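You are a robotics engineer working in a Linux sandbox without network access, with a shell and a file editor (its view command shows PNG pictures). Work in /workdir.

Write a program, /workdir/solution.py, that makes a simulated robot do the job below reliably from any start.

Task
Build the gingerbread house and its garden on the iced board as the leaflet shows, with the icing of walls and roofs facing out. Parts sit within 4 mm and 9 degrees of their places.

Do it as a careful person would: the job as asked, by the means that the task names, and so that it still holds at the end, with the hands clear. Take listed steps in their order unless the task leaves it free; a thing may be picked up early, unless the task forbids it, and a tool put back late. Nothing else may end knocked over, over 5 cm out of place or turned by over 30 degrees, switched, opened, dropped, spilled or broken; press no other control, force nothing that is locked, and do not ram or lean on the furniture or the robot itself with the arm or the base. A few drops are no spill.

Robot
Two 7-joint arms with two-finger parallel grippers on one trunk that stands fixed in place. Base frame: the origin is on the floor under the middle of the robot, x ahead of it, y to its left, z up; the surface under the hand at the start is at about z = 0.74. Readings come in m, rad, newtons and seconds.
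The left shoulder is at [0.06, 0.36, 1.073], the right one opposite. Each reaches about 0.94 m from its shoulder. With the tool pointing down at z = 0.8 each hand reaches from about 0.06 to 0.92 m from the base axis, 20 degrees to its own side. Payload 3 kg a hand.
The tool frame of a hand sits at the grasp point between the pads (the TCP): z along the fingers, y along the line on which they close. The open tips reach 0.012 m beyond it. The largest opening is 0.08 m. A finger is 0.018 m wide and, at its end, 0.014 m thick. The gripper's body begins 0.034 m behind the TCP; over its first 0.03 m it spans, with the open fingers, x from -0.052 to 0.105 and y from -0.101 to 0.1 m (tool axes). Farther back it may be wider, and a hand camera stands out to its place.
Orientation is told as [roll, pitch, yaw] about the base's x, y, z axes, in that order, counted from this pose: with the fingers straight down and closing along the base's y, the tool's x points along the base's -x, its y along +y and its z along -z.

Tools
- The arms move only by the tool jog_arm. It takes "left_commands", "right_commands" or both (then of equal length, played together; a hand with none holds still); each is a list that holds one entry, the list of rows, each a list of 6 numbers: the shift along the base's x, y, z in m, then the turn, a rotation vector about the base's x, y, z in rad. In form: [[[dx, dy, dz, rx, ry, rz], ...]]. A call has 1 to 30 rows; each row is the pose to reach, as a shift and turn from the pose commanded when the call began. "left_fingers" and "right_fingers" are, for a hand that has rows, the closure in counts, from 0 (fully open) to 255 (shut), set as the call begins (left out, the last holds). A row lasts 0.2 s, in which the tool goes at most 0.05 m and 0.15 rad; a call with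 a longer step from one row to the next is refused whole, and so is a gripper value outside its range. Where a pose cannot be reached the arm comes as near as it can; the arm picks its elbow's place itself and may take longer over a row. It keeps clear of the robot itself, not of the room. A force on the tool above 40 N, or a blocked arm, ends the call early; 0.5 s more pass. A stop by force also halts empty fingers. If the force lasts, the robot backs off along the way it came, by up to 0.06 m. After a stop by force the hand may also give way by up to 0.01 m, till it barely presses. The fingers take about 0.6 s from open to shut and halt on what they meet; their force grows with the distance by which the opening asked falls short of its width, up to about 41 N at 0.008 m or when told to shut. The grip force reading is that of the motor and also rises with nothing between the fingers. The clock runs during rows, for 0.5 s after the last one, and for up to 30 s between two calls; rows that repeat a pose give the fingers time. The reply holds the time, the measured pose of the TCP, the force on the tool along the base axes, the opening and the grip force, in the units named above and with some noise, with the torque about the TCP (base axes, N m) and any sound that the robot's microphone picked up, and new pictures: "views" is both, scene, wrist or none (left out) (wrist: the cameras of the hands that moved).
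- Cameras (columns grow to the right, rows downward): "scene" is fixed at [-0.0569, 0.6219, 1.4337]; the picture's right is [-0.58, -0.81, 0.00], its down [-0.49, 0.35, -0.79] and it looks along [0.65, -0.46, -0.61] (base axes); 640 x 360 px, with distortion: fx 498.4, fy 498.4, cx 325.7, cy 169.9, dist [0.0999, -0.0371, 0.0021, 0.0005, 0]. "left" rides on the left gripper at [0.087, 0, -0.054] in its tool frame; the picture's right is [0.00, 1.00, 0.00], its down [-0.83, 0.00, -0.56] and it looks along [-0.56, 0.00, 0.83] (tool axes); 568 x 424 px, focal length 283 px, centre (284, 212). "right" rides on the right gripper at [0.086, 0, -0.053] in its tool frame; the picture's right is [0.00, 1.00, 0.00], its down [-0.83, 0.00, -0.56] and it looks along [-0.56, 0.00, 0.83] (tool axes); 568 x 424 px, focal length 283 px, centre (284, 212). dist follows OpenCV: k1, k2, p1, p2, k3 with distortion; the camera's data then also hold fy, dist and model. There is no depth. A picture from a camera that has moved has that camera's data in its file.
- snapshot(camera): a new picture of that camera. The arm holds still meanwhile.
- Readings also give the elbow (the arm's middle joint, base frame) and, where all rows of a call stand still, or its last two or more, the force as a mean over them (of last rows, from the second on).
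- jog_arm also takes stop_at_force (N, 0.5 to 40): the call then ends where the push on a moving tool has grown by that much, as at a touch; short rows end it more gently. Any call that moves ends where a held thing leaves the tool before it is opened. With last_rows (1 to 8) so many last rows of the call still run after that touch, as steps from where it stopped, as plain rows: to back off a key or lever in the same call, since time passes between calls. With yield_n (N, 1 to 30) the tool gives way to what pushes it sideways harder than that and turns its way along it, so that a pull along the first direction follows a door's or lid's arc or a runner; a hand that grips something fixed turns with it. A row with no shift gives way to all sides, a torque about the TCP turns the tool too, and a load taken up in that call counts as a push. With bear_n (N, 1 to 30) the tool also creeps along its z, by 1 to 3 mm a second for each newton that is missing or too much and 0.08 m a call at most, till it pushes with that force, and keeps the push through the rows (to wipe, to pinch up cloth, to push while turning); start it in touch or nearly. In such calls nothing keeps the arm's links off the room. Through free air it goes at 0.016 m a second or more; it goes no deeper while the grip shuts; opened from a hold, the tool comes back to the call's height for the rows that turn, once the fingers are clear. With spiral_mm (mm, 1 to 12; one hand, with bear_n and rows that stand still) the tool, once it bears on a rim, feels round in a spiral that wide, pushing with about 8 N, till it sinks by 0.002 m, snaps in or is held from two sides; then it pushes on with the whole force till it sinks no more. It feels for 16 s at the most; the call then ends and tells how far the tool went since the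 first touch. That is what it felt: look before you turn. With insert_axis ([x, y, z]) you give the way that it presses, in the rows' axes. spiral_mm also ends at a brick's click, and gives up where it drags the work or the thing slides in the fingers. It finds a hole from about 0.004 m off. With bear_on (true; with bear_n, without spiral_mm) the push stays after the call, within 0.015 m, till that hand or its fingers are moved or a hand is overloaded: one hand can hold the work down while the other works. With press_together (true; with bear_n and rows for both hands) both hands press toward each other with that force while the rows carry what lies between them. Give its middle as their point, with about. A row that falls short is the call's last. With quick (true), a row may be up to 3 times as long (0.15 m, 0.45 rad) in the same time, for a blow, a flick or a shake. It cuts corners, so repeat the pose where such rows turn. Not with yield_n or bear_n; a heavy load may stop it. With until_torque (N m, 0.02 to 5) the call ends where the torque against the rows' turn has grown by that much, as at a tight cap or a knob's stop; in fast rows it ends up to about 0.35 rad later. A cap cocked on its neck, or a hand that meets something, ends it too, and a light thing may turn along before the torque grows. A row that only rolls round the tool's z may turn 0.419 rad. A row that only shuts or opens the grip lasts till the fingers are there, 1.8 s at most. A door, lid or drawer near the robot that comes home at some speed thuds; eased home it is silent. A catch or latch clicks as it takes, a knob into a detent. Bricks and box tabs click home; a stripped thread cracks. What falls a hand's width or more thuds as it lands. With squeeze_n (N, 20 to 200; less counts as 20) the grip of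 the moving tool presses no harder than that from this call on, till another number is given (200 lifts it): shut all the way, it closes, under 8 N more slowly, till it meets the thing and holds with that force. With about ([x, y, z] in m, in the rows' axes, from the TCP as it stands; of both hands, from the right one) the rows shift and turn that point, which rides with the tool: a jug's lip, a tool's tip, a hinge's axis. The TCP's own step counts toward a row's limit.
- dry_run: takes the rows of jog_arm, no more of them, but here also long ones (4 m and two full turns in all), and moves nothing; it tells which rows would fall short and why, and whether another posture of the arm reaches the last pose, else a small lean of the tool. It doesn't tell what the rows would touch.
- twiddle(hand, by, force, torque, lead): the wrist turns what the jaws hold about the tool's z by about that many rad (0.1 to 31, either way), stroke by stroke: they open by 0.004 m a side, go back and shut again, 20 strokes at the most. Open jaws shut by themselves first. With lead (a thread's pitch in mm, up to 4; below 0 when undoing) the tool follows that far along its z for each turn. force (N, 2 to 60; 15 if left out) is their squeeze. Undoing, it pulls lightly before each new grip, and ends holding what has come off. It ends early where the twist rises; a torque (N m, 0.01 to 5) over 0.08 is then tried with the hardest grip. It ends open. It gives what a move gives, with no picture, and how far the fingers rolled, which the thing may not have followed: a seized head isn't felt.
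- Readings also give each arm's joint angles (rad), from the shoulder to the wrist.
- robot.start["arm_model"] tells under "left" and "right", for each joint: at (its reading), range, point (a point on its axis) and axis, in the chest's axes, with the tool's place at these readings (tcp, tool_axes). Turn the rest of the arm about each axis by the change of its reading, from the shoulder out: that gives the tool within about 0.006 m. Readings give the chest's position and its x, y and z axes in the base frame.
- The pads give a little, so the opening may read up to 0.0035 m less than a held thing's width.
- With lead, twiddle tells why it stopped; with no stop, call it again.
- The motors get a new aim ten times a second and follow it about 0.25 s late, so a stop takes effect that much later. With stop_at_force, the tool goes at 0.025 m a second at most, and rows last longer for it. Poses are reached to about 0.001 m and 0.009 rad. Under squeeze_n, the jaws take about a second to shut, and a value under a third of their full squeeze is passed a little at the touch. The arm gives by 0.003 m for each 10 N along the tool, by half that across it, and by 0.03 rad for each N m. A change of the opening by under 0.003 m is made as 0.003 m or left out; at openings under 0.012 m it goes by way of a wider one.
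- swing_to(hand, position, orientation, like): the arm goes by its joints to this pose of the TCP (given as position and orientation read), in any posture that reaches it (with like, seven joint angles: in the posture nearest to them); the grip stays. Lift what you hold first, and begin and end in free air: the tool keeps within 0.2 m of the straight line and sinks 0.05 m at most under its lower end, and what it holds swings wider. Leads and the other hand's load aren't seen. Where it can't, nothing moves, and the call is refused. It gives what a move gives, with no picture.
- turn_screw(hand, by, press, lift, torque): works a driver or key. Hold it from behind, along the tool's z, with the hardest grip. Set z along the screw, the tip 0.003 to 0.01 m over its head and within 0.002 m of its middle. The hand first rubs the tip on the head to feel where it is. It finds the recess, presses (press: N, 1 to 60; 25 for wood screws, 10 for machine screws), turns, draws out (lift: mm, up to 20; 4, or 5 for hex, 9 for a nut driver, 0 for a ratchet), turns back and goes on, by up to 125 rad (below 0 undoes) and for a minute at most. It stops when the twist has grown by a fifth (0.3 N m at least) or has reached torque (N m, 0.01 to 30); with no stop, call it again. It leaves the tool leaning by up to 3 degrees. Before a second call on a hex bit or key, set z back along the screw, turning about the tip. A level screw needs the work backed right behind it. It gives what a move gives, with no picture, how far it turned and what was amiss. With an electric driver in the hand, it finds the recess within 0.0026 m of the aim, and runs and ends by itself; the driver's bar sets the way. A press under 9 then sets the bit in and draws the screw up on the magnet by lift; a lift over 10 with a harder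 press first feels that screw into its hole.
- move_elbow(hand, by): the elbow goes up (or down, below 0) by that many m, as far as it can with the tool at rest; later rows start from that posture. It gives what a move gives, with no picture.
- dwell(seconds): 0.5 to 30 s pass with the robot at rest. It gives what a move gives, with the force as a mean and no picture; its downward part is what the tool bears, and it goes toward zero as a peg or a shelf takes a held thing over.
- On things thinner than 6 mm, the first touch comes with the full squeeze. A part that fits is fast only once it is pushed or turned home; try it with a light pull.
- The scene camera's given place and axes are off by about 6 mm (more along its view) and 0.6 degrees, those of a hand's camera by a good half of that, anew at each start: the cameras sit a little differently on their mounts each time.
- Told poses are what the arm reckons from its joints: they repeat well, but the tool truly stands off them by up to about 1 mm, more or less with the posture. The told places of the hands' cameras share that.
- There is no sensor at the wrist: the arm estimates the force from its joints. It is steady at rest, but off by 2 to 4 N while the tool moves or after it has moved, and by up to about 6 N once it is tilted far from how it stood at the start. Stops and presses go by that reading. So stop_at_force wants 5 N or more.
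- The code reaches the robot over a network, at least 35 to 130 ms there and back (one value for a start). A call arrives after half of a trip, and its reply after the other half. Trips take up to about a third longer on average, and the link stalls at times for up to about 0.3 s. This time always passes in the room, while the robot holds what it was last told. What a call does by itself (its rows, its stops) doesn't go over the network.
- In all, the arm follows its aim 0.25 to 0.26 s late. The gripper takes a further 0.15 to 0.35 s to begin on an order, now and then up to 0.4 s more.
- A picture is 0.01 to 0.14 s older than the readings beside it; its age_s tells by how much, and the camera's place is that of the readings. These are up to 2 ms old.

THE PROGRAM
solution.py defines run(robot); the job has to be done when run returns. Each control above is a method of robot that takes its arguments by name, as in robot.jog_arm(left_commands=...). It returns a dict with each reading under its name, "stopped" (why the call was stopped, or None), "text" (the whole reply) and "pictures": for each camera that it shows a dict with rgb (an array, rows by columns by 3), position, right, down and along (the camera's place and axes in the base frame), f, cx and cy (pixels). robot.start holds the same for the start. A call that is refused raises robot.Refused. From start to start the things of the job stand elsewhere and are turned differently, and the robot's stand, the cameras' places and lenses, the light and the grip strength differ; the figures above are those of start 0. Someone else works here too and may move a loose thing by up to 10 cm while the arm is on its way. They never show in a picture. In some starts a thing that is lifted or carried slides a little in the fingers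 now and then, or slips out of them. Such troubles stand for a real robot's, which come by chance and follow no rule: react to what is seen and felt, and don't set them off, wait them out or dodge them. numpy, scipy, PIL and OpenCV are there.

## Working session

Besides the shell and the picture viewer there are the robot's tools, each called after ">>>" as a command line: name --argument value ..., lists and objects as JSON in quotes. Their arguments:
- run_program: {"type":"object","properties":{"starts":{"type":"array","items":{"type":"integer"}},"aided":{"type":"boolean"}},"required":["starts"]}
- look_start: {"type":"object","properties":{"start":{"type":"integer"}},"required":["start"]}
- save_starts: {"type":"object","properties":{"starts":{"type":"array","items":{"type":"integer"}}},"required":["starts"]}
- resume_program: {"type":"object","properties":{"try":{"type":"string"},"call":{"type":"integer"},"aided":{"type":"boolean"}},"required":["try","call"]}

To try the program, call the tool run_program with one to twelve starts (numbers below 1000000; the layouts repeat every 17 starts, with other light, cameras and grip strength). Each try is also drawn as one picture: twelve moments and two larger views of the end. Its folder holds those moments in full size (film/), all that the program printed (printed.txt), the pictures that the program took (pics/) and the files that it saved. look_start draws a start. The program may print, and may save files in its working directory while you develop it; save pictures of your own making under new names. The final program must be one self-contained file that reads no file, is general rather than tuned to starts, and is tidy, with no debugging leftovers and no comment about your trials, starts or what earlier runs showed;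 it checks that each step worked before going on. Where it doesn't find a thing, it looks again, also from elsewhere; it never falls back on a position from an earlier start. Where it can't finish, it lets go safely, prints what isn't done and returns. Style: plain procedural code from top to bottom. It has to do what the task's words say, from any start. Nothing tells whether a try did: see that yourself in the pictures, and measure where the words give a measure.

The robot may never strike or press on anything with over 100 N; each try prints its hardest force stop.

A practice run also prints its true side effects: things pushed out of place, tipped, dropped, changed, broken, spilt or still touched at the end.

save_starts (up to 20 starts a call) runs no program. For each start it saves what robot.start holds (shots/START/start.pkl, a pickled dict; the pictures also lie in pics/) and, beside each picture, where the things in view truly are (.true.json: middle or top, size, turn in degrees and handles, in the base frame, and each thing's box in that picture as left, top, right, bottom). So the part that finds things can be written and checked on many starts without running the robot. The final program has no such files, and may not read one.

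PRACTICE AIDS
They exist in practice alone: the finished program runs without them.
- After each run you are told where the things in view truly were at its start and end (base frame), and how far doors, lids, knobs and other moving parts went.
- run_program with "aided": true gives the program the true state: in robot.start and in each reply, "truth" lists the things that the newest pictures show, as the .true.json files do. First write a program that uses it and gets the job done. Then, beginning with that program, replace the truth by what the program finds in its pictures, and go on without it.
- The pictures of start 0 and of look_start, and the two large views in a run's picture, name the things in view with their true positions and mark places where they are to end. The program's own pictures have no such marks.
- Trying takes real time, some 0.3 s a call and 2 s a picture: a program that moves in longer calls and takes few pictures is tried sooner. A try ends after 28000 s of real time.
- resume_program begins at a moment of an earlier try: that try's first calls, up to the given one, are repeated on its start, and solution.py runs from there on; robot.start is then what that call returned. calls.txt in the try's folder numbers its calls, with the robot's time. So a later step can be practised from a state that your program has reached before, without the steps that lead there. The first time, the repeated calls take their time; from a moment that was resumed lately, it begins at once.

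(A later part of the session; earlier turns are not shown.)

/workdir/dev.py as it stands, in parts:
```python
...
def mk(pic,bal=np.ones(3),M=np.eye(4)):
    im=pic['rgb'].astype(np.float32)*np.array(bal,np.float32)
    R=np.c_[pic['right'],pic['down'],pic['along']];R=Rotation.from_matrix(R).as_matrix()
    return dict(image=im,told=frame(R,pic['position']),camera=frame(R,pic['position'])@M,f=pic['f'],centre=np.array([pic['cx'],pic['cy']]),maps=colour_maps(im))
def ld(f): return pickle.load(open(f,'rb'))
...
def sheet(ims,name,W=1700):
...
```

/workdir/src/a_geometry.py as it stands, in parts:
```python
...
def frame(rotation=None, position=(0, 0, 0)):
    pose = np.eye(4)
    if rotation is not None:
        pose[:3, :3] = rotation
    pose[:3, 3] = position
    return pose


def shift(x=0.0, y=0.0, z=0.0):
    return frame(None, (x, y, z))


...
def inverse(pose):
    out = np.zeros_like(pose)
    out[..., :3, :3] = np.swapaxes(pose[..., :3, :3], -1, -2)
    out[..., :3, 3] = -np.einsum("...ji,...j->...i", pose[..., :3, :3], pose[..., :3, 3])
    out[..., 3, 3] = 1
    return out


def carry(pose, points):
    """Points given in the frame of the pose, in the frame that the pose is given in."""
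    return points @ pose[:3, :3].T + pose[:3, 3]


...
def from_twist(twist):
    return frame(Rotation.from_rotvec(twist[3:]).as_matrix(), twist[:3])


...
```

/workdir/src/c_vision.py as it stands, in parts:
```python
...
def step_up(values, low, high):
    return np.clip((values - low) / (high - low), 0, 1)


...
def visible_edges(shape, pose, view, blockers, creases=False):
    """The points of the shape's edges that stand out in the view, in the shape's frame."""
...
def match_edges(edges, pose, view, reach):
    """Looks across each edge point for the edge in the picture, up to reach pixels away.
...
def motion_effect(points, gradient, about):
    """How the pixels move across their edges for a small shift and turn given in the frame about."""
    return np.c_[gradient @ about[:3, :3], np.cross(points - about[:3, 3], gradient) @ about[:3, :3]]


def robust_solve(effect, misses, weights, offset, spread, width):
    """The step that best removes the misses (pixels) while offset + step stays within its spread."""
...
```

```bash
cd /workdir; cat src/b_kit.py; cat src/c_vision.py; cat dev.py; cat t_cal.py; cat lib0.py; cat geo.py
```

```text
# ---------------------------------------------------------------------------------------------------
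# The kit. A plate's frame lies in the middle of its lower edge: x along it, z up, the icing toward -y.
# The board's frame lies in the middle of its iced top: x toward the house, y toward the tall fir.
# ---------------------------------------------------------------------------------------------------

BOARD_HEIGHT = 22 * MM
SLOT_DEPTH = 8 * MM
HOUSE_X = 40
DOOR_SLOT = shift(-27.1 * MM, 5 * MM) @ turn(z=35 * DEG)


def board_shape():
    def ring(points):
        return [(x, -y) for x, y in points]

    rounded = [(sx * (98 + 12 * np.cos(a)), sy * (133 + 12 * np.sin(a)))
               for sx, sy in ((1, 1), (-1, 1), (-1, -1), (1, -1))
               for a in np.linspace(0, np.pi / 2, 5)[::sx * sy]]
    door = carry(DOOR_SLOT, np.array([(x, y, 0) for x, y in rectangle(-13.5, 13.5, -4, 4)]) * MM)[:, :2] / MM
    holes = [ring(door)]
    for s in (1, -1):
        holes += [ring(rectangle(HOUSE_X - 59, HOUSE_X + 59, s * 29, s * 37)),
                  ring(rectangle(HOUSE_X - 4, HOUSE_X + 4, s * 92, s * 124)),
                  ring(rectangle(-94, -86, s * 55, s * 131)),
                  polygon(10.6, 8, -58, s * 30), polygon(10.6, 8, -92, s * 30)]
    return make_shape([prism([rounded] + holes, -8, 0, "white", LYING), block(-116, 116, -151, 151, -22, -8)], 2 * MM)


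def plate(half, colour="brown", holes=()):
    return make_shape([prism([mirrored(half)] + list(holes), -3, 3, colour)], colour=colour, flat=True)


def arch(radius, z):
    return [(radius * np.sin(a), z + radius * np.cos(a)) for a in np.linspace(0, np.pi / 2, 5)]


def notch(x, z, depth):
    """An 8 mm notch at x in an edge at height z, with its bevelled mouth, walked toward +x."""
    mouth = z + 1.5 * np.sign(depth)
    return [(x - 5.5, z), (x - 4, mouth), (x - 4, z + depth), (x + 4, z + depth), (x + 4, mouth), (x + 5.5, z)]


def gable(foot, holes=()):
    upper = [(47, 0), (47, 41.5), (63.5, 57.8), (59.2, 62.1), (57.2, 61.8), (50.2, 57.3), (4.5, 103), (4, 101),
             (4, 93), (0, 93)]
    return plate(foot + notch(33, 0, 33.5) + upper, holes=holes)


def fir_tip(tiers, top, cut):
    return plate([(0, cut)] + notch(0, 0, cut)[3:] + [(15, 0)] + tiers + [top, (0, top[1])], "green")


def fir_foot(tiers, prong, cut):
    raised = [(x, z + 8) for x, z in tiers]
    return plate([(0, 0), (15, 0)] + raised + [prong] + notch(0, prong[1], cut - prong[1])[:2:-1] + [(0, cut)], "green")


def gumdrop(colour):
    rings = [(8.1, 0), (7.7, 17.5), (6.2, 22), (3, 24.4)]
    return make_shape([prism([polygon(r0, 20)], z0, z1, colour, LYING, r1 / r0)
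                       for (r0, z0), (r1, z1) in zip(rings, rings[1:])], colour=colour, flat=False)


TALL_TIERS = [(15, 14.5), (29, 14.5), (16, 38.5), (24, 38.5), (13, 62.5), (18.5, 62.5)]
SHORT_TIERS = [(15, 10.5), (25, 10.5), (14, 28), (20.7, 28), (11.5, 44.5), (16, 44.5)]
BOARD = board_shape()
SHAPES = {
    "side wall": plate([(0, 0), (58, 0), (58, 74)] + notch(43, 74, -33.5)[::-1] + [(0, 74)],
                       holes=[rectangle(8, 26, 32, 52.5), rectangle(-26, -8, 32, 52.5)]),
    "door gable": gable(arch(13, 30) + [(13, 0)]),
    "window gable": gable([(0, 0)], [polygon(10.3, 12, 0, 60)]),
    "door": plate([(0, 0), (12.5, 0)] + arch(12.5, 37.2)[::-1], "red"),
    "roof": make_shape([block(-62.5, 62.5, -3, 3, 0, 62, "brown"), prism([polygon(11, 20, 0, 31)], -17, -3, "white")],
                       colour="brown", flat=True),
    "ridge": plate([(0, 0)] + notch(43, 0, 8) + [(60, 0), (60, 38), (14.5, 38), (12.5, 33), (0, 33)]),
    "chimney": make_shape([prism([mirrored([(0, 9)] + notch(0, 0, 9)[3:] + [(12, 0), (12, 36), (0, 36)])], -10.5, 10.5,
                                 "brown"), block(-13.6, 13.6, -12, 12, 36, 40, "white")], colour="brown", flat=False),
    "tall fir foot": fir_foot(TALL_TIERS, (8.5, 87), 43.5),
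    "short fir foot": fir_foot(SHORT_TIERS, (8.5, 65), 33),
    "tall fir tip": fir_tip(TALL_TIERS, (2, 92), 37),
    "short fir tip": fir_tip(SHORT_TIERS, (2, 66), 26),
    "red gumdrop": gumdrop("red"),
    "yellow gumdrop": gumdrop("yellow"),
    "fence": plate([(0, 0), (37, 0), (37, 33), (30, 40), (23, 33), (23, 24), (17, 24), (17, 33), (10, 40), (3, 33),
                    (3, 24), (0, 24)]),
}


# ---------------------------------------------------------------------------------------------------
# Pictures
# ---------------------------------------------------------------------------------------------------

def project(view, points):
    local = carry(inverse(view["camera"]), points)
    return local[..., :2] / np.maximum(local[..., 2:], 5 * MM) * view["f"] + view["centre"]


def rays_through(view, pixels):
    flat = (np.asarray(pixels, float) - view["centre"]) / view["f"]
    return np.concatenate([flat, np.ones_like(flat[..., :1])], -1) @ view["camera"][:3, :3].T


def in_picture(view, pixels, margin=0):
    height, width = view["image"].shape[:2]
    return ((pixels >= margin) & (pixels <= np.array([width, height]) - 1 - margin)).all(-1)


def sample(image, pixels):
    """The image at these pixels, an array with two leading axes."""
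    return cv2.remap(image, np.ascontiguousarray(pixels, np.float32), None, cv2.INTER_LINEAR,
                     borderMode=cv2.BORDER_REPLICATE)


def step_up(values, low, high):
    return np.clip((values - low) / (high - low), 0, 1)


def colour_maps(image):
    """For each colour of the kit, how much each pixel of a white-balanced picture looks like it (0 to 1)."""
    smooth = cv2.GaussianBlur(image, (0, 0), 0.7)
    red, green, blue = [np.log(smooth[..., k] + 4) for k in range(3)]
    warm, yellow = red - green, green - blue
    maps = dict(
        white=step_up(-np.hypot(warm, yellow), -0.17, -0.09) * step_up(smooth[..., 1], 45, 75))
    return {name: values.astype(np.float32) for name, values in maps.items()}


def visible_edges(shape, pose, view, blockers, creases=False):
    """The points of the shape's edges that stand out in the view, in the shape's frame."""
    eye = view["camera"][:3, 3]
    edges = shape["edges"]
    to_eye = carry(inverse(pose), eye) - edges[:, :3]
    facing = [np.sum(unit(to_eye) * edges[:, k:k + 3], 1) for k in (6, 9)]
    outline = (facing[0] > 0) != (facing[1] > 0)
    sharp = (np.minimum(*facing) > 0.12) & (np.sum(edges[:, 6:9] * edges[:, 9:12], 1) < 0.75)
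    points = carry(pose, edges[:, :3])
    ahead = carry(inverse(view["camera"]), points)[:, 2] > 0.02
    keep = np.flatnonzero((outline | (sharp & creases)) & ahead & (shape["edge_colours"] != "")
                          & in_picture(view, project(view, points), 4))
    edges, outline = edges[keep], outline[keep]
    outward = unit(np.cross(edges[:, 3:6], to_eye[keep]))
    outward *= np.sign(np.sum(outward * (edges[:, 6:9] + edges[:, 9:12]), 1) + 1e-9)[:, None]
    pixel = np.linalg.norm(to_eye[keep], axis=1, keepdims=True) / view["f"]
    points = points[keep]
    outward = outward @ pose[:3, :3].T
    clear = ~hides(shape, pose, eye, points + 0.3 * MM * outward * outline[:, None], 0.8 * MM)
    if shape is not BOARD:
        beyond = points + 1.5 * pixel * outward
        outline &= ~hides(shape, pose, eye, eye + 3 * (beyond - eye))
        clear &= outline | creases
    for other, other_pose in blockers:
        for side in (-2, 2):
            index = np.flatnonzero(clear)
            clear[index] = ~hides(other, other_pose, eye, (points + side * pixel * outward)[index], 2 * MM)
    return dict(rows=edges[clear], outline=outline[clear], colours=shape["edge_colours"][keep][clear])


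def match_edges(edges, pose, view, reach):
    """Looks across each edge point for the edge in the picture, up to reach pixels away.

    Gives the points, how their pixel moves across the edge per metre, the pixels still to go and weights."""
    rows = edges["rows"]
    points = carry(pose, rows[:, :3])
    if not len(rows):
        return points, points, np.zeros(0), np.zeros(0)
    pixels = project(view, points)
    along = project(view, carry(pose, rows[:, :3] + rows[:, 3:6] * rows[:, 12:])) - pixels
    length = np.linalg.norm(along, axis=1)
    along = unit(along)
    across = along[:, ::-1] * [1, -1]
    outward = project(view, carry(pose, rows[:, :3] + 0.2 * MM * (rows[:, 6:9] + rows[:, 9:12]))) - pixels
    across *= np.sign(np.sum(across * outward, 1) + 1e-9)[:, None]
    offsets = np.arange(-reach - 2, reach + 2.01, 0.5)
    line = pixels[:, None] + across[:, None] * offsets[:, None]
    profile = sum(sample(view["image"], line + k * along[:, None]) for k in (-0.8, 0, 0.8)) / 3
    slope = np.linalg.norm(profile[:, 5:-3] - profile[:, 3:-5], axis=2)
    level = np.linalg.norm(profile[:, 4:-4], axis=2) + 40
    own = np.zeros(line.shape[:2], np.float32)
    for colour in set(edges["colours"]):
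        own[edges["colours"] == colour] = sample(view["maps"][colour], line[edges["colours"] == colour])
    inside, outside = own[:, :-8], own[:, 8:]
    likely = np.where(edges["outline"][:, None], (0.05 + inside) * (1.15 - outside), 0.5 * inside * outside)
    peak = (slope[:, 1:-1] >= slope[:, :-2]) & (slope[:, 1:-1] > slope[:, 2:])
    score = (np.minimum(slope / level, 0.2) * likely * np.exp(-(offsets[4:-4] / reach) ** 2))[:, 1:-1] * peak
    best = score.argmax(1) + 1
    index = np.arange(len(rows))
    before, at, after = [slope[index, best + k] for k in (-1, 0, 1)]
    found = offsets[4:-4][best] + 0.25 * np.clip((before - after) / np.minimum(before - 2 * at + after, -1e-6), -1, 1)
    strength = step_up(at / level[index, best], 0.02, 0.08) * np.minimum(likely[index, best] * 1.5, 1)
    weights = strength * peak[index, best - 1] * np.minimum(length / 2, 1)
    local = carry(inverse(view["camera"]), points)
    gradient = np.c_[across, -np.sum(across * local[:, :2], 1) / local[:, 2]] * view["f"] / local[:, 2:]
    return points, gradient @ view["camera"][:3, :3].T, found, weights


def motion_effect(points, gradient, about):
    """How the pixels move across their edges for a small shift and turn given in the frame about."""
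    return np.c_[gradient @ about[:3, :3], np.cross(points - about[:3, 3], gradient) @ about[:3, :3]]


def robust_solve(effect, misses, weights, offset, spread, width):
    """The step that best removes the misses (pixels) while offset + step stays within its spread."""
    step = np.zeros(len(offset))
    for _ in range(4):
        trust = weights / (1 + ((misses - effect @ step) / width) ** 2) ** 2
        normal = effect.T @ (effect * trust[:, None]) + np.diag(spread ** -2.0)
        step = np.linalg.solve(normal, effect.T @ (trust * misses) - offset / spread ** 2)
    return step, normal


import glob,pickle,time,json
for f in sorted(glob.glob('/workdir/src/*.py')): exec(compile(open(f).read(),f,'exec'))
np.set_printoptions(suppress=True,linewidth=170,precision=3)
def mk(pic,bal=np.ones(3),M=np.eye(4)):
    im=pic['rgb'].astype(np.float32)*np.array(bal,np.float32)
    R=np.c_[pic['right'],pic['down'],pic['along']];R=Rotation.from_matrix(R).as_matrix()
    return dict(image=im,told=frame(R,pic['position']),camera=frame(R,pic['position'])@M,f=pic['f'],centre=np.array([pic['cx'],pic['cy']]),maps=colour_maps(im))
def ld(f): return pickle.load(open(f,'rb'))
def truthpose(t):
    n=t['name'].replace('gingerbread ','');c=np.array(t['centre']);y=t['yaw']*DEG
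    if n=='roof': return n,shift(c[0],c[1],0.743)@turn(z=y+90*DEG)@turn(x=-90*DEG)@shift(z=-0.031)
    if n=='gumdrop': return 'red gumdrop',shift(c[0],c[1],0.74)
    return n,shift(c[0],c[1],t['foot_top_z'][0])@turn(z=y)
def overlay(v,items,k=3,crop=None,blockers=(),creases=False,pad=25):
    im=cv2.resize(np.clip(v['image'],0,255).astype(np.uint8),None,fx=k,fy=k,interpolation=cv2.INTER_CUBIC);al=[]
    for sh,T in items:
        e=visible_edges(sh,T,v,blockers,creases);px=project(v,carry(T,e['rows'][:,:3]));al.append(px)
        for p,o in zip(px,e['outline']): cv2.circle(im,tuple(np.round((p+0.5)*k-0.5).astype(int)),0 if k<3 else 1,(0,255,255) if o else (255,255,0),-1)
    if crop and sum(map(len,al)):
        al=np.vstack(al);a=np.maximum(al.min(0)-pad,0).astype(int)*k;b=(al.max(0)+pad).astype(int)*k;im=im[a[1]:b[1],a[0]:b[0]]
    return im[::-1,::-1]
def sheet(ims,name,W=1700):
    rows=[];cur=[];w=0
    for im in ims:
        if cur and w+im.shape[1]>W: rows.append(cur);cur=[];w=0
        cur.append(im);w+=im.shape[1]
    rows.append(cur);out=np.zeros((sum(max(i.shape[0] for i in r) for r in rows),max(sum(i.shape[1] for i in r) for r in rows),3),np.uint8);y=0
    for r in rows:
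        x=0
        for im in r: out[y:y+im.shape[0],x:x+im.shape[1]]=im;x+=im.shape[1]
        y+=max(i.shape[0] for i in r)
    cv2.imwrite(f'/workdir/pics/{name}.png',out[...,::-1])
exec(open('src/a_geometry.py').read()+open('src/b_kit.py').read()+open('src/c_vision.py').read())
import pickle,time
def mk(pic,bal=np.ones(3)):
    im=pic['rgb'].astype(np.float32)*bal.astype(np.float32)
    R=np.c_[pic['right'],pic['down'],pic['along']];R=Rotation.from_matrix(R).as_matrix()
    return dict(image=im,told=frame(R,pic['position']),camera=frame(R,pic['position']),f=pic['f'],centre=np.array([pic['cx'],pic['cy']]),maps=colour_maps(im))
V=[]
for h in HANDS:
    for i in range(9):
        d=pickle.load(open(f'runs/009_start59/c{h}{i}.pkl','rb'));v=mk(d['pic']);v['h']=h
        c=project(v,np.array([[0.6,0.05+0.07,0.762],[0.6,-0.02,0.762],[0.66,0.05,0.762]])); w=np.median(sample(v['image'],c[None])[0],0); print(h,i,w.round(),(w/w[1]).round(2))
        v.update(mk(d['pic'],w[1]/w));V.append(v)
B=shift(0.62,0.05,0.762);M={h:np.eye(4) for h in HANDS};D=[np.eye(4) for v in V]
for it,reach in enumerate([12,12,8,5,3,2.5,2.5,2.5,2.5]):
    J=[];r=[];w=[];info=[]
    for k,v in enumerate(V):
        v['camera']=v['told']@D[k]@M[v['h']]
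        e=visible_edges(BOARD,B,v,[],True); m=np.abs(e['rows'][:,2])<1e-6; e={a:b[m] for a,b in e.items()}; e['outline'][:]=True
        P,g,f,ww=match_edges(e,B,v,reach)
        j=np.zeros((len(P),18+6*len(V)));j[:,:6]=motion_effect(P,g,B);o=6+6*HANDS.index(v['h']);j[:,o:o+6]=-motion_effect(P,g,v['camera']);j[:,18+6*k:24+6*k]=j[:,o:o+6]
        J.append(j);r.append(f);w.append(ww);info.append((e['rows'],f,ww,g,project(v,P)))
    off=np.r_[np.zeros(6),to_twist(M['left']),to_twist(M['right']),np.concatenate([to_twist(d) for d in D])]
    sp=np.r_[[.05]*3,[.01]*3,([.006]*3+[.01]*3)*2,([.0005]*3+[.001]*3)*len(V)]
    s,N=robust_solve(np.vstack(J),np.concatenate(r),np.concatenate(w),off,sp,reach/4)
    B=B@from_twist(s[:6]);M['left']=M['left']@from_twist(s[6:12]);M['right']=M['right']@from_twist(s[12:18])
    D=[d@from_twist(s[18+6*k:24+6*k]) for k,d in enumerate(D)]
    rr=np.concatenate(r);ww=np.concatenate(w)>0.3;print(reach,np.median(np.abs(rr[ww])).round(3),rr[ww].mean().round(3),ww.mean().round(2))
np.set_printoptions(suppress=True,linewidth=150)
print((to_twist(B)*1000).round(1),[(to_twist(M[h])*1000).round(1) for h in HANDS]); print(np.sqrt(np.diag(np.linalg.inv(N)))[:18].round(5)*1000)
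for d in D: print((to_twist(d)*1000).round(1))
rows=np.vstack([i[0] for i in info]);f=np.concatenate([i[1] for i in info]);w=np.concatenate([i[2] for i in info]);g=np.vstack([i[3] for i in info]);px=np.vstack([i[4] for i in info])
n=rows[:,6:9];mm=f/np.sum(g*n,1)*1000
key=np.c_[n[:,:2].round(1),(np.sum(n*rows[:,:3],1)*1000).round(0)]
for k in np.unique(key,axis=0):
    m=(key==k).all(1)&(w>0.3)
    if m.sum()>45: print(k,np.median(mm[m]).round(2),end=' | ')
import numpy as np, cv2, pickle
from scipy.spatial.transform import Rotation as Rot
S={}
R0=np.diag([-1.,1,-1])
def rpy(r,p,y): return Rot.from_euler('xyz',[r,p,y]).as_matrix()
def pose(h):
    r=S['r']; return np.array(r[h+'_position'],float), rpy(*r[h+'_orientation'])
def jog(**k):
    r=S['robot'].jog_arm(**k); S['r']=r
    if r['stopped']: print('STOP',r['stopped'])
    return r
def move(h,p,R=None,step=0.04,fingers=None,**k):
    for _ in range(5):
        p0,Rc=pose(h)
        d=np.array(p)-p0
        w=Rot.from_matrix((Rc if R is None else R)@Rc.T).as_rotvec()
        n=int(max(1,np.ceil(np.linalg.norm(d)/step),np.ceil(np.linalg.norm(w)/0.14)))
        rows=[list(map(float,np.r_[d,w]*(i+1)/n)) for i in range(n)][:30]
        kk={h+'_commands':[rows]}
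        if fingers is not None: kk[h+'_fingers']=fingers
        r=jog(**kk,**k)
        if n<=30: return r
def snap(h,name):
    r=S['robot'].snapshot(camera=h)
    pic=r['pictures'][h]
    pickle.dump(dict(pic=pic,r={k:v for k,v in S['r'].items() if k!='pictures'},truth=r.get('truth')),open(name+'.pkl','wb'))
    return pic
CAM=np.array([0.087,0,-0.054]); ALONG=np.array([-0.561,0,0.828])
def aim(h,target,dist,R):
    "TCP position so that the camera looks at the target"
    return np.array(target)-R@R0@(CAM+dist*ALONG)
def look(h,target,dist,R,name,**k):
    r=move(h,aim(h,target,dist,R),R,**k); return snap(h,name)
import numpy as np, cv2, pickle
def ray(pic,uv):
    uv=np.atleast_2d(np.array(uv,float))
    if 'dist' in pic:
        K=np.array([[pic['f'],0,pic['cx']],[0,pic['fy'],pic['cy']],[0,0,1]])
        n=cv2.undistortPoints(uv[:,None],K,np.array(pic['dist'],float))[:,0]
    else: n=(uv-[pic['cx'],pic['cy']])/pic['f']
    return n[:,:1]*np.array(pic['right'])+n[:,1:]*np.array(pic['down'])+np.array(pic['along'])
def onz(pic,uv,z):
    d=ray(pic,uv); p=np.array(pic['position']); return p+d*((z-p[2])/d[:,2:])
def onplane(pic,uv,p0,n):
    d=ray(pic,uv); p=np.array(pic['position']); n=np.array(n); return p+d*(((np.array(p0)-p)@n)/(d@n))[:,None]
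def proj(pic,P):
    P=np.array(P,float)-pic['position']
    x=P@np.array(pic['right']);y=P@np.array(pic['down']);z=P@np.array(pic['along'])
    x=x/z;y=y/z
    if 'dist' in pic:
        k1,k2,p1,p2,k3=pic['dist'];r=x*x+y*y;s=1+k1*r+k2*r*r+k3*r**3
        x,y=x*s+2*p1*x*y+p2*(r+2*x*x),y*s+p1*(r+2*y*y)+2*p2*x*y
    return np.stack([x*pic['f']+pic['cx'],y*pic.get('fy',pic['f'])+pic['cy']],-1)
def rect(pic,o,a,b,na,nb,res):
    "image col along a, row along b"
    j,i=np.meshgrid(np.arange(na),np.arange(nb))
    P=np.array(o)+j[...,None]*res*np.array(a)+i[...,None]*res*np.array(b)
    uv=proj(pic,P).astype(np.float32)
    return cv2.remap(pic['rgb'],uv[...,0],uv[...,1],cv2.INTER_CUBIC)
def tri(obs):
    A=np.zeros((3,3));b=np.zeros(3)
    for pic,uv in obs:
        d=ray(pic,uv)[0];d/=np.linalg.norm(d);M=np.eye(3)-np.outer(d,d);A+=M;b+=M@np.array(pic['position'])
    return np.linalg.solve(A,b)
def start(s): return pickle.load(open(f'/workdir/shots/{s}/start.pkl','rb'))
```

View /workdir/start0/pics/000_scene.png

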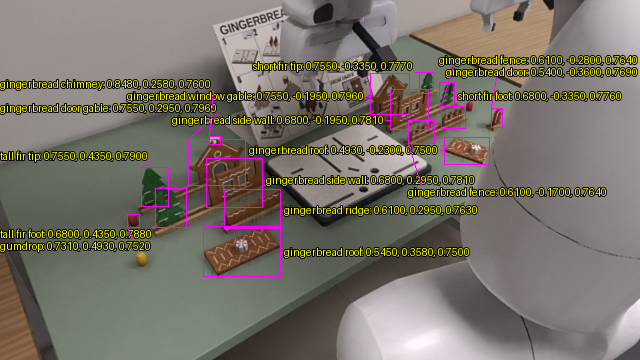

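View /workdir/pics/leaf.png

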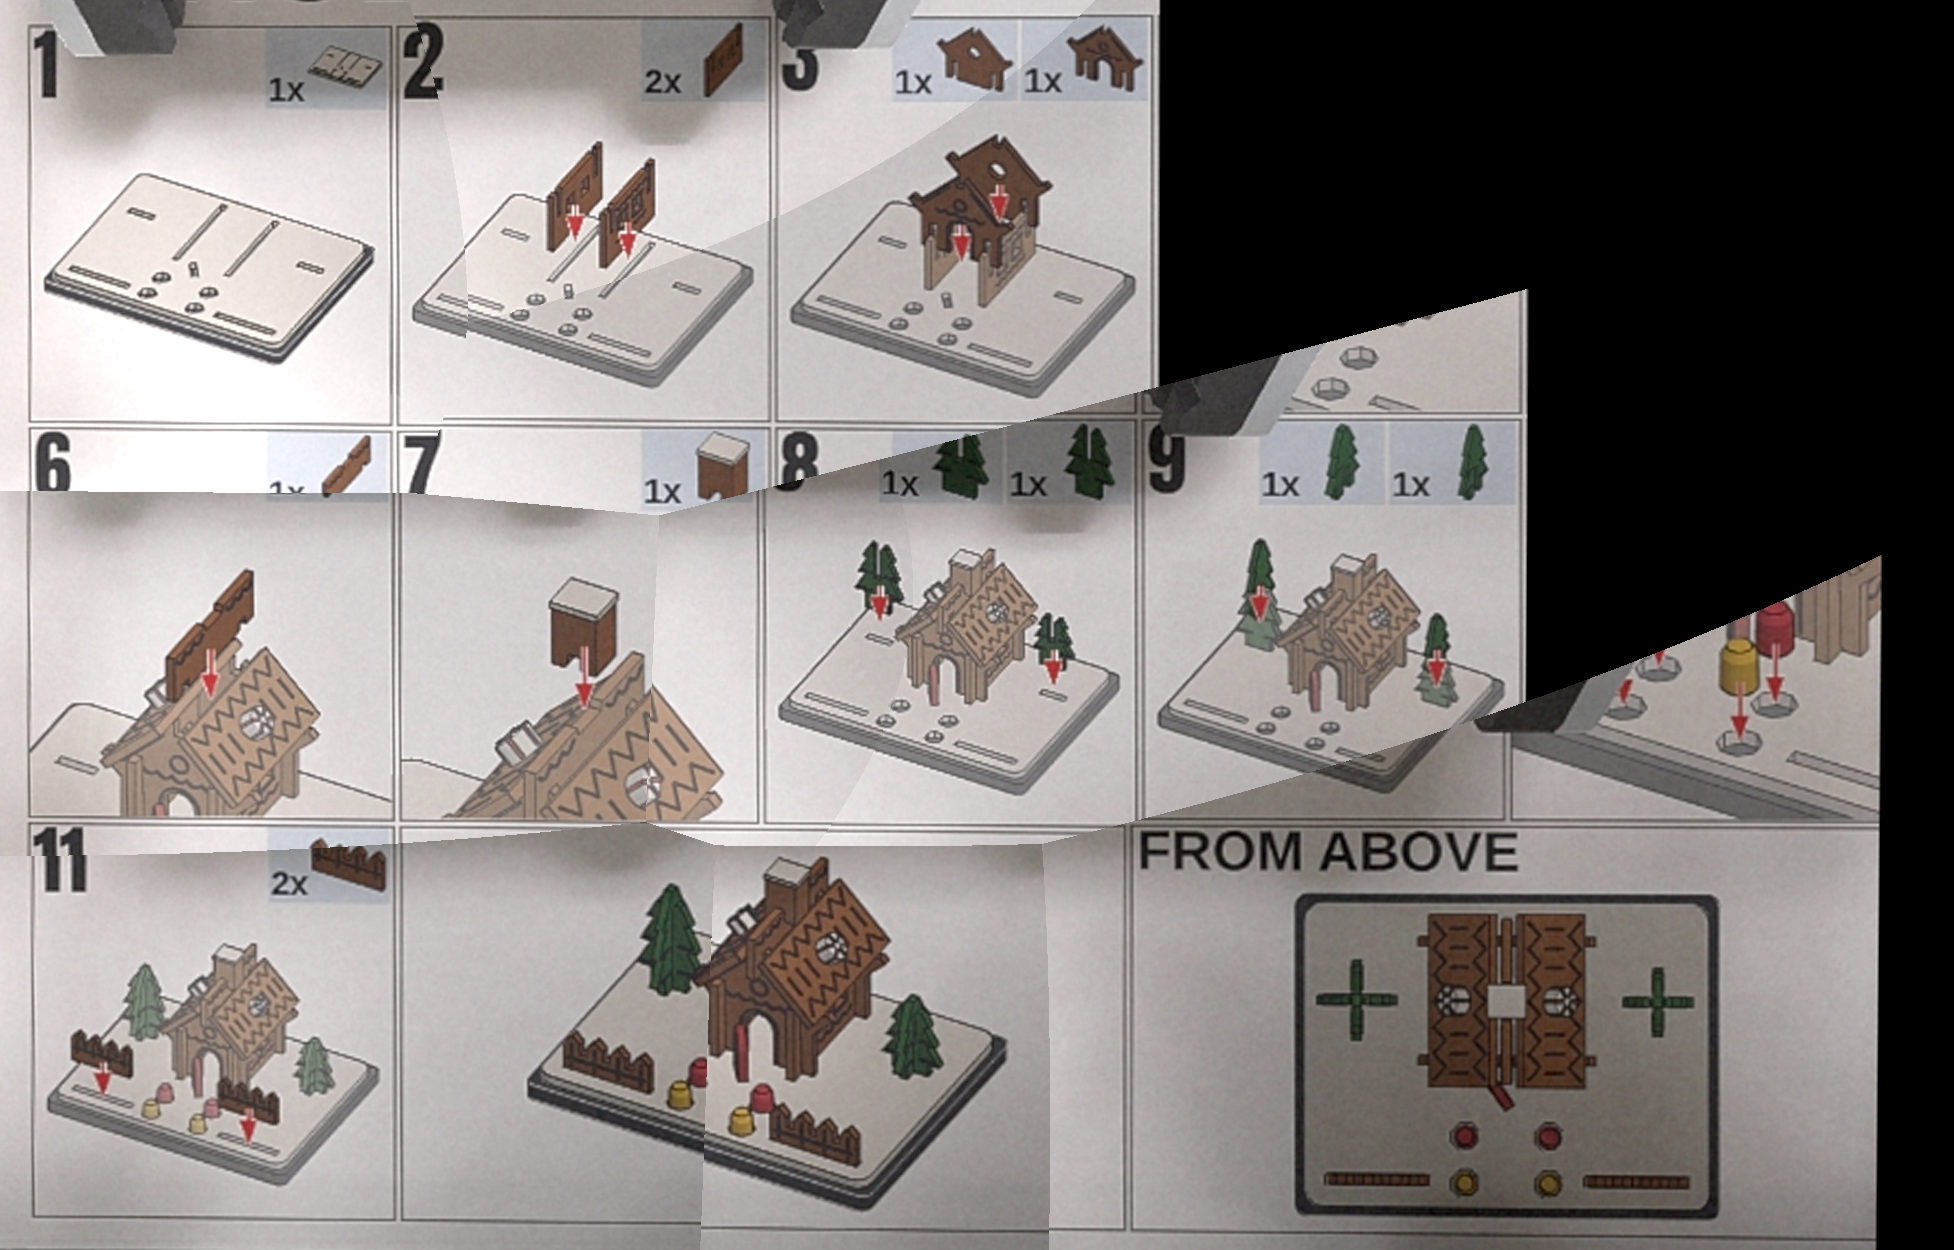

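```bash
cd /workdir; ls runs runs/009_start59 runs/005_start0 | head -150; python -c "
import json;d=json.load(open('shots/0/pics/'+__import__('os').listdir('shots/0/pics')[0].split('_')[0]+'_scene.true.json'));print(json.dumps(d)[:2500])"
```

```text
runs:
002_start1
003_start0
004_start0
005_start0
006_start0
006_start17
006_start2
006_start34
006_start5
006_start51
007_start5
008_start0
008_start22
008_start36
008_start44
008_start59
009_start59

runs/005_start0:
calls.txt
door_a.pkl
door_own.pkl
door_pre.pkl
fence_a.pkl
fence_own.pkl
fence_pre.pkl
film
film.png
foot1_a.pkl
foot1_own.pkl
foot1_pre.pkl
foot2_a.pkl
foot2_own.pkl
foot2_pre.pkl
gableD_a.pkl
gableD_own.pkl
gableD_pre.pkl
gableW_a.pkl
gableW_own.pkl
gableW_pre.pkl
h0.pkl
h1.pkl
h2.pkl
h3.pkl
pics
printed.txt
solution.py
tip1_a.pkl
tip1_own.pkl
tip1_pre.pkl
tip2_a.pkl
tip2_own.pkl
tip2_pre.pkl
wall_a.pkl
wall_own.pkl
wall_pre.pkl

runs/009_start59:
calls.txt
ch0.pkl
ch1.pkl
chim_a.pkl
chim_b.pkl
chim_own.pkl
cleft0.pkl
cleft1.pkl
cleft2.pkl
cleft3.pkl
cleft4.pkl
cleft5.pkl
cleft6.pkl
cleft7.pkl
cleft8.pkl
cright0.pkl
cright1.pkl
cright2.pkl
cright3.pkl
cright4.pkl
cright5.pkl
cright6.pkl
cright7.pkl
cright8.pkl
film
film.png
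gd_a.pkl
gd_own.pkl
gum_a.pkl
gum_b.pkl
gum_own.pkl
pics
printed.txt
rackL.pkl
rackL2.pkl
rackR.pkl
ridge_a.pkl
ridge_own.pkl
roof0.pkl
solution.py
wall_a.pkl
wall_own.pkl
{"time_s": 0.0, "things": [{"name": "gingerbread side wall", "centre": [0.68, 0.295, 0.781], "size": [0.116, 0.007, 0.074], "yaw": -90.0, "tilt": 0, "foot_top_z": [0.744, 0.818], "box": [206, 158, 262, 207]}, {"name": "gingerbread side wall", "centre": [0.68, -0.195, 0.781], "size": [0.116, 0.007, 0.074], "yaw": -90.0, "tilt": 0, "foot_top_z": [0.744, 0.818], "box": [390, 89, 428, 129]}, {"name": "gingerbread door gable", "centre": [0.755, 0.295, 0.796], "size": [0.127, 0.007, 0.103], "yaw": -90.0, "tilt": 0, "foot_top_z": [0.744, 0.847], "box": [188, 139, 245, 185]}, {"name": "gingerbread window gable", "centre": [0.755, -0.195, 0.796], "size": [0.127, 0.007, 0.103], "yaw": -90.0, "tilt": 0, "foot_top_z": [0.744, 0.847], "box": [370, 73, 409, 114]}, {"name": "gingerbread roof", "centre": [0.545, 0.358, 0.75], "size": [0.062, 0.125, 0.02], "yaw": -3.0, "tilt": 0, "foot_top_z": [0.74, 0.76], "box": [203, 226, 280, 276]}, {"name": "gingerbread roof", "centre": [0.493, -0.23, 0.75], "size": [0.062, 0.125, 0.02], "yaw": -70.0, "tilt": 0, "foot_top_z": [0.74, 0.76], "box": [444, 137, 489, 164]}, {"name": "gingerbread ridge", "centre": [0.61, 0.295, 0.763], "size": [0.12, 0.007, 0.038], "yaw": -90.0, "tilt": 0, "foot_top_z": [0.744, 0.782], "box": [224, 189, 280, 228]}, {"name": "gingerbread chimney", "centre": [0.848, 0.258, 0.76], "size": [0.028, 0.024, 0.04], "yaw": -26.0, "tilt": 0, "foot_top_z": [0.74, 0.78], "box": [209, 136, 220, 144]}, {"name": "gingerbread door", "centre": [0.54, -0.36, 0.769], "size": [0.025, 0.007, 0.05], "yaw": -90.0, "tilt": 0, "foot_top_z": [0.744, 0.793], "box": [491, 108, 502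, 127]}, {"name": "tall fir foot", "centre": [0.68, 0.435, 0.788], "size": [0.058, 0.007, 0.087], "yaw": -90.0, "tilt": 0, "foot_top_z": [0.744, 0.831], "box": [155, 188, 186, 227]}, {"name": "tall fir tip", "centre": [0.755, 0.435, 0.79], "size": [0.058, 0.007, 0.092], "yaw": -90.0, "tilt": 0, "foot_top_z": [0.744, 0.836], "box": [141, 167, 168, 206]}, {"name": "short fir foot", "centre": [0.68, -0.335, 0.776], "size": [0.05, 0.007, 0.065], "yaw": -90.0, "tilt": 0, "foot_top_z": [0.744, 0.809], "box": [439, 82, 454, 106]}, {"name": "short fir tip", "centre": [0.755, -0.335, 0.777], "size": [0.05, 0.007, 0.066], "yaw": -90.0, "tilt": 0, "foot_top_z": [0.744, 0.81], "box": [419, 72, 433, 93]}, {"name": "gingerbread fence", "centre": [0.61, -0.17, 0.764], "size": [0.074, 0.007, 0.04], "yaw": -90.0, "tilt": 0, "foot_top_z": [0.744, 0.784], "box": [408, 120, 434,
```

```bash
cd /workdir; python - <<'E'
import re
s=open('src/c_vision.py').read()
a=s.index("    maps = dict(\n");b=s.index("    return {name: values.astype")
s=s[:a]+'''    maps = dict(
        white=step_up(-np.hypot(warm, yellow), -0.17, -0.09) * step_up(smooth[..., 1], 45, 75),
        brown=step_up(warm - 0.25 * yellow, 0.17, 0.27) * step_up(yellow - 0.5 * warm, -0.1, 0.0)
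        * step_up(-yellow + 1.5 * warm, -0.35, -0.2),
        green=step_up(-warm + 0.3 * yellow, 0.28, 0.45),
        red=step_up(warm, 0.35, 0.55) * step_up(0.5 * warm - yellow, 0.0, 0.15),
        yellow=step_up(yellow - 1.5 * warm, 0.15, 0.35) * step_up(yellow, 0.45, 0.6) * step_up(warm, -0.1, 0.05))
'''+s[b:]
open('src/c_vision.py','w').write(s)
E
cat > t1.py <<'E'
exec(open('dev.py').read())
ML=from_twist(np.array([2.1,-1.8,3.9,-1.4,1.2,-0.6])/1000);MR=from_twist(np.array([1.1,-4.9,6.4,-3.7,2.4,1.3])/1000)
ims=[]
for n,h in (('rackL','l'),('rackL2','l'),('rackR','r'),('ch0','l'),('ch1','l'),('roof0','l')):
    d=ld(f'runs/009_start59/{n}.pkl');v=mk(d['pic'],[1.06,1,.965] if h=='l' else [1,1,1],ML if h=='l' else MR)
    m=v['maps'];c=m['brown'][...,None]*[200,110,30]+m['green'][...,None]*[0,220,0]+m['red'][...,None]*[255,0,120]+m['yellow'][...,None]*[255,255,0]+m['white'][...,None]*[90,90,110]
    ims+=[np.clip(v['image'],0,255).astype(np.uint8)[::-1,::-1],np.clip(c,0,255).astype(np.uint8)[::-1,::-1]]
sheet(ims,'a',W=2300)
E
python t1.py
```

```text
(no output)
```

View /workdir/pics/a.png

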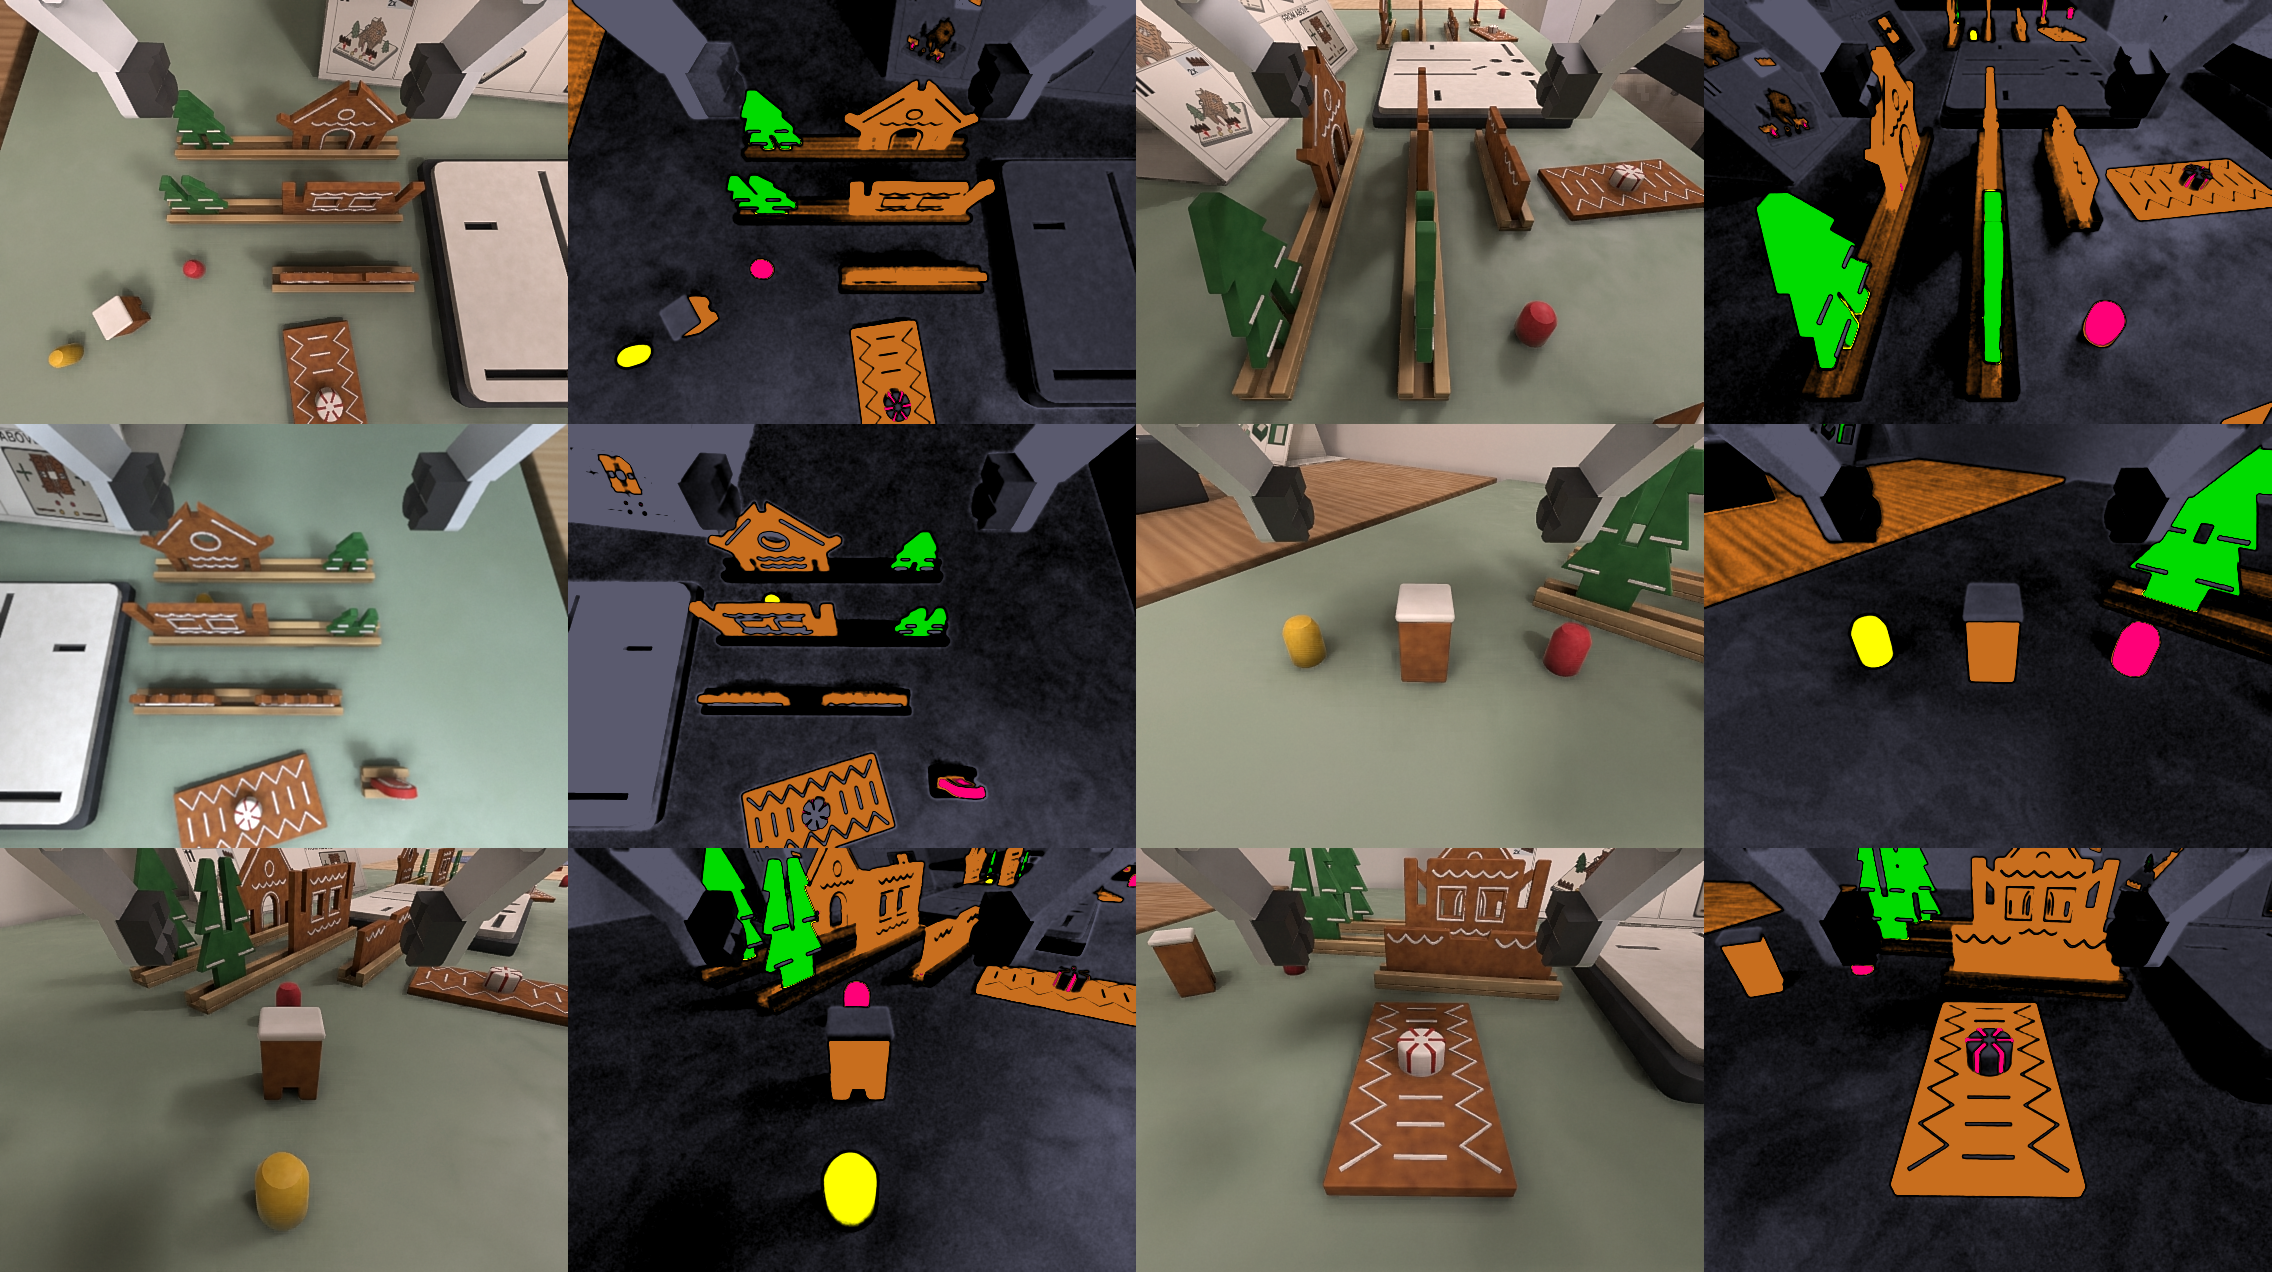

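```bash
cd /workdir; cat >> src/c_vision.py <<'E'
def fit_pose(shape, pose, sights, spread, reaches, about=None, creases=False):
    """Moves a shape till its edges lie on those in the pictures. Each sight is a view with what blocks it.

    The pose stays near its first value by spread (shifts and turns in the frame about, at first the shape's
    middle). Gives the pose, the share of its edges that was found, and what is known of it, as a matrix."""
    about = pose @ shift(*shape["middle"]) if about is None else about
    held = inverse(about) @ pose
    twist = np.zeros(6)
    for count, reach in enumerate(reaches):
        if count % 2 == 0:
            edges = [visible_edges(shape, pose, view, blockers, creases) for view, blockers in sights]
        matches = [match_edges(seen, pose, view, reach) for seen, (view, _) in zip(edges, sights)]
        points, gradient, misses, weights = [np.concatenate(column) for column in zip(*matches)]
        effect = motion_effect(points, gradient, frame(about[:3, :3], carry(about, twist[:3])))
        step, known = robust_solve(effect, misses, weights, twist, np.array(spread), max(reach / 3, 0.7))
        twist += step
        pose = about @ from_twist(twist) @ held
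    found = (weights > 0.1) & (np.abs(misses - effect @ step) < 1.2)
    return pose, found.sum() / (len(found) + 5), known


E
cat > t2.py <<'E'
exec(open('dev.py').read())
import sys
def bal(pic):
    return np.ones(3)
ims=[]
for n in 'gableD gableW wall tip1 foot1 tip2 foot2 door fence'.split():
    d=ld(f'runs/005_start0/{n}_a.pkl');o=ld(f'runs/005_start0/{n}_own.pkl');p=ld(f'runs/005_start0/{n}_pre.pkl')
    print(n,[ (t['name'],t['centre'],t['yaw'],t['tilt']) for t in (d['truth'] or {'things':[]})['things'] if t['centre'][2]>0.83] if isinstance(d['truth'],dict) else d['truth'] and [(t['name'],t['centre'],t['yaw'],t['tilt']) for t in d['truth'] if t['centre'][2]>0.83], d['r']['left_position'],d['r']['right_position'],d['r']['left_orientation'],d['r']['right_orientation'])
    ims.append(d['pic']['rgb'][::-1,::-1])
sheet(ims,'a',W=1800)
E
python t2.py
```

```text
gableD None [0.5014, 0.1104, 0.9626] [0.504, 0.0202, 0.9767] [-0.016, 0.008, 0.014] [-0.009, -1.023, 1.565]
gableW None [0.5044, -0.0218, 0.9743] [0.502, -0.1105, 0.9657] [0.003, -1.016, -1.564] [0.035, 0.0, -0.014]
wall None [0.5031, 0.1093, 0.9706] [0.5034, 0.0221, 0.9859] [-0.065, -0.007, 0.004] [-0.005, -1.011, 1.564]
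tip1 None [0.5015, 0.1097, 0.9657] [0.504, 0.0211, 0.9794] [-0.035, 0.009, 0.012] [0.0, -1.023, 1.56]
foot1 None [0.503, 0.1093, 0.968] [0.5037, 0.0216, 0.9806] [-0.049, -0.002, 0.012] [0.004, -1.018, 1.555]
tip2 None [0.5039, -0.0219, 0.9883] [0.5031, -0.1086, 0.9708] [0.002, -1.014, -1.56] [0.064, -0.009, -0.01]
foot2 None [0.504, -0.0221, 0.9918] [0.5026, -0.11, 0.9679] [0.009, -1.021, -1.566] [0.049, 0.004, -0.007]
door None [0.5044, -0.0218, 0.9989] [0.5023, -0.1095, 0.9694] [0.007, -1.014, -1.562] [0.058, -0.002, -0.005]
fence None [0.5034, -0.0207, 1.0014] [0.5034, -0.1086, 0.9705] [-0.003, -1.0, -1.55] [0.064, -0.003, -0.016]
```

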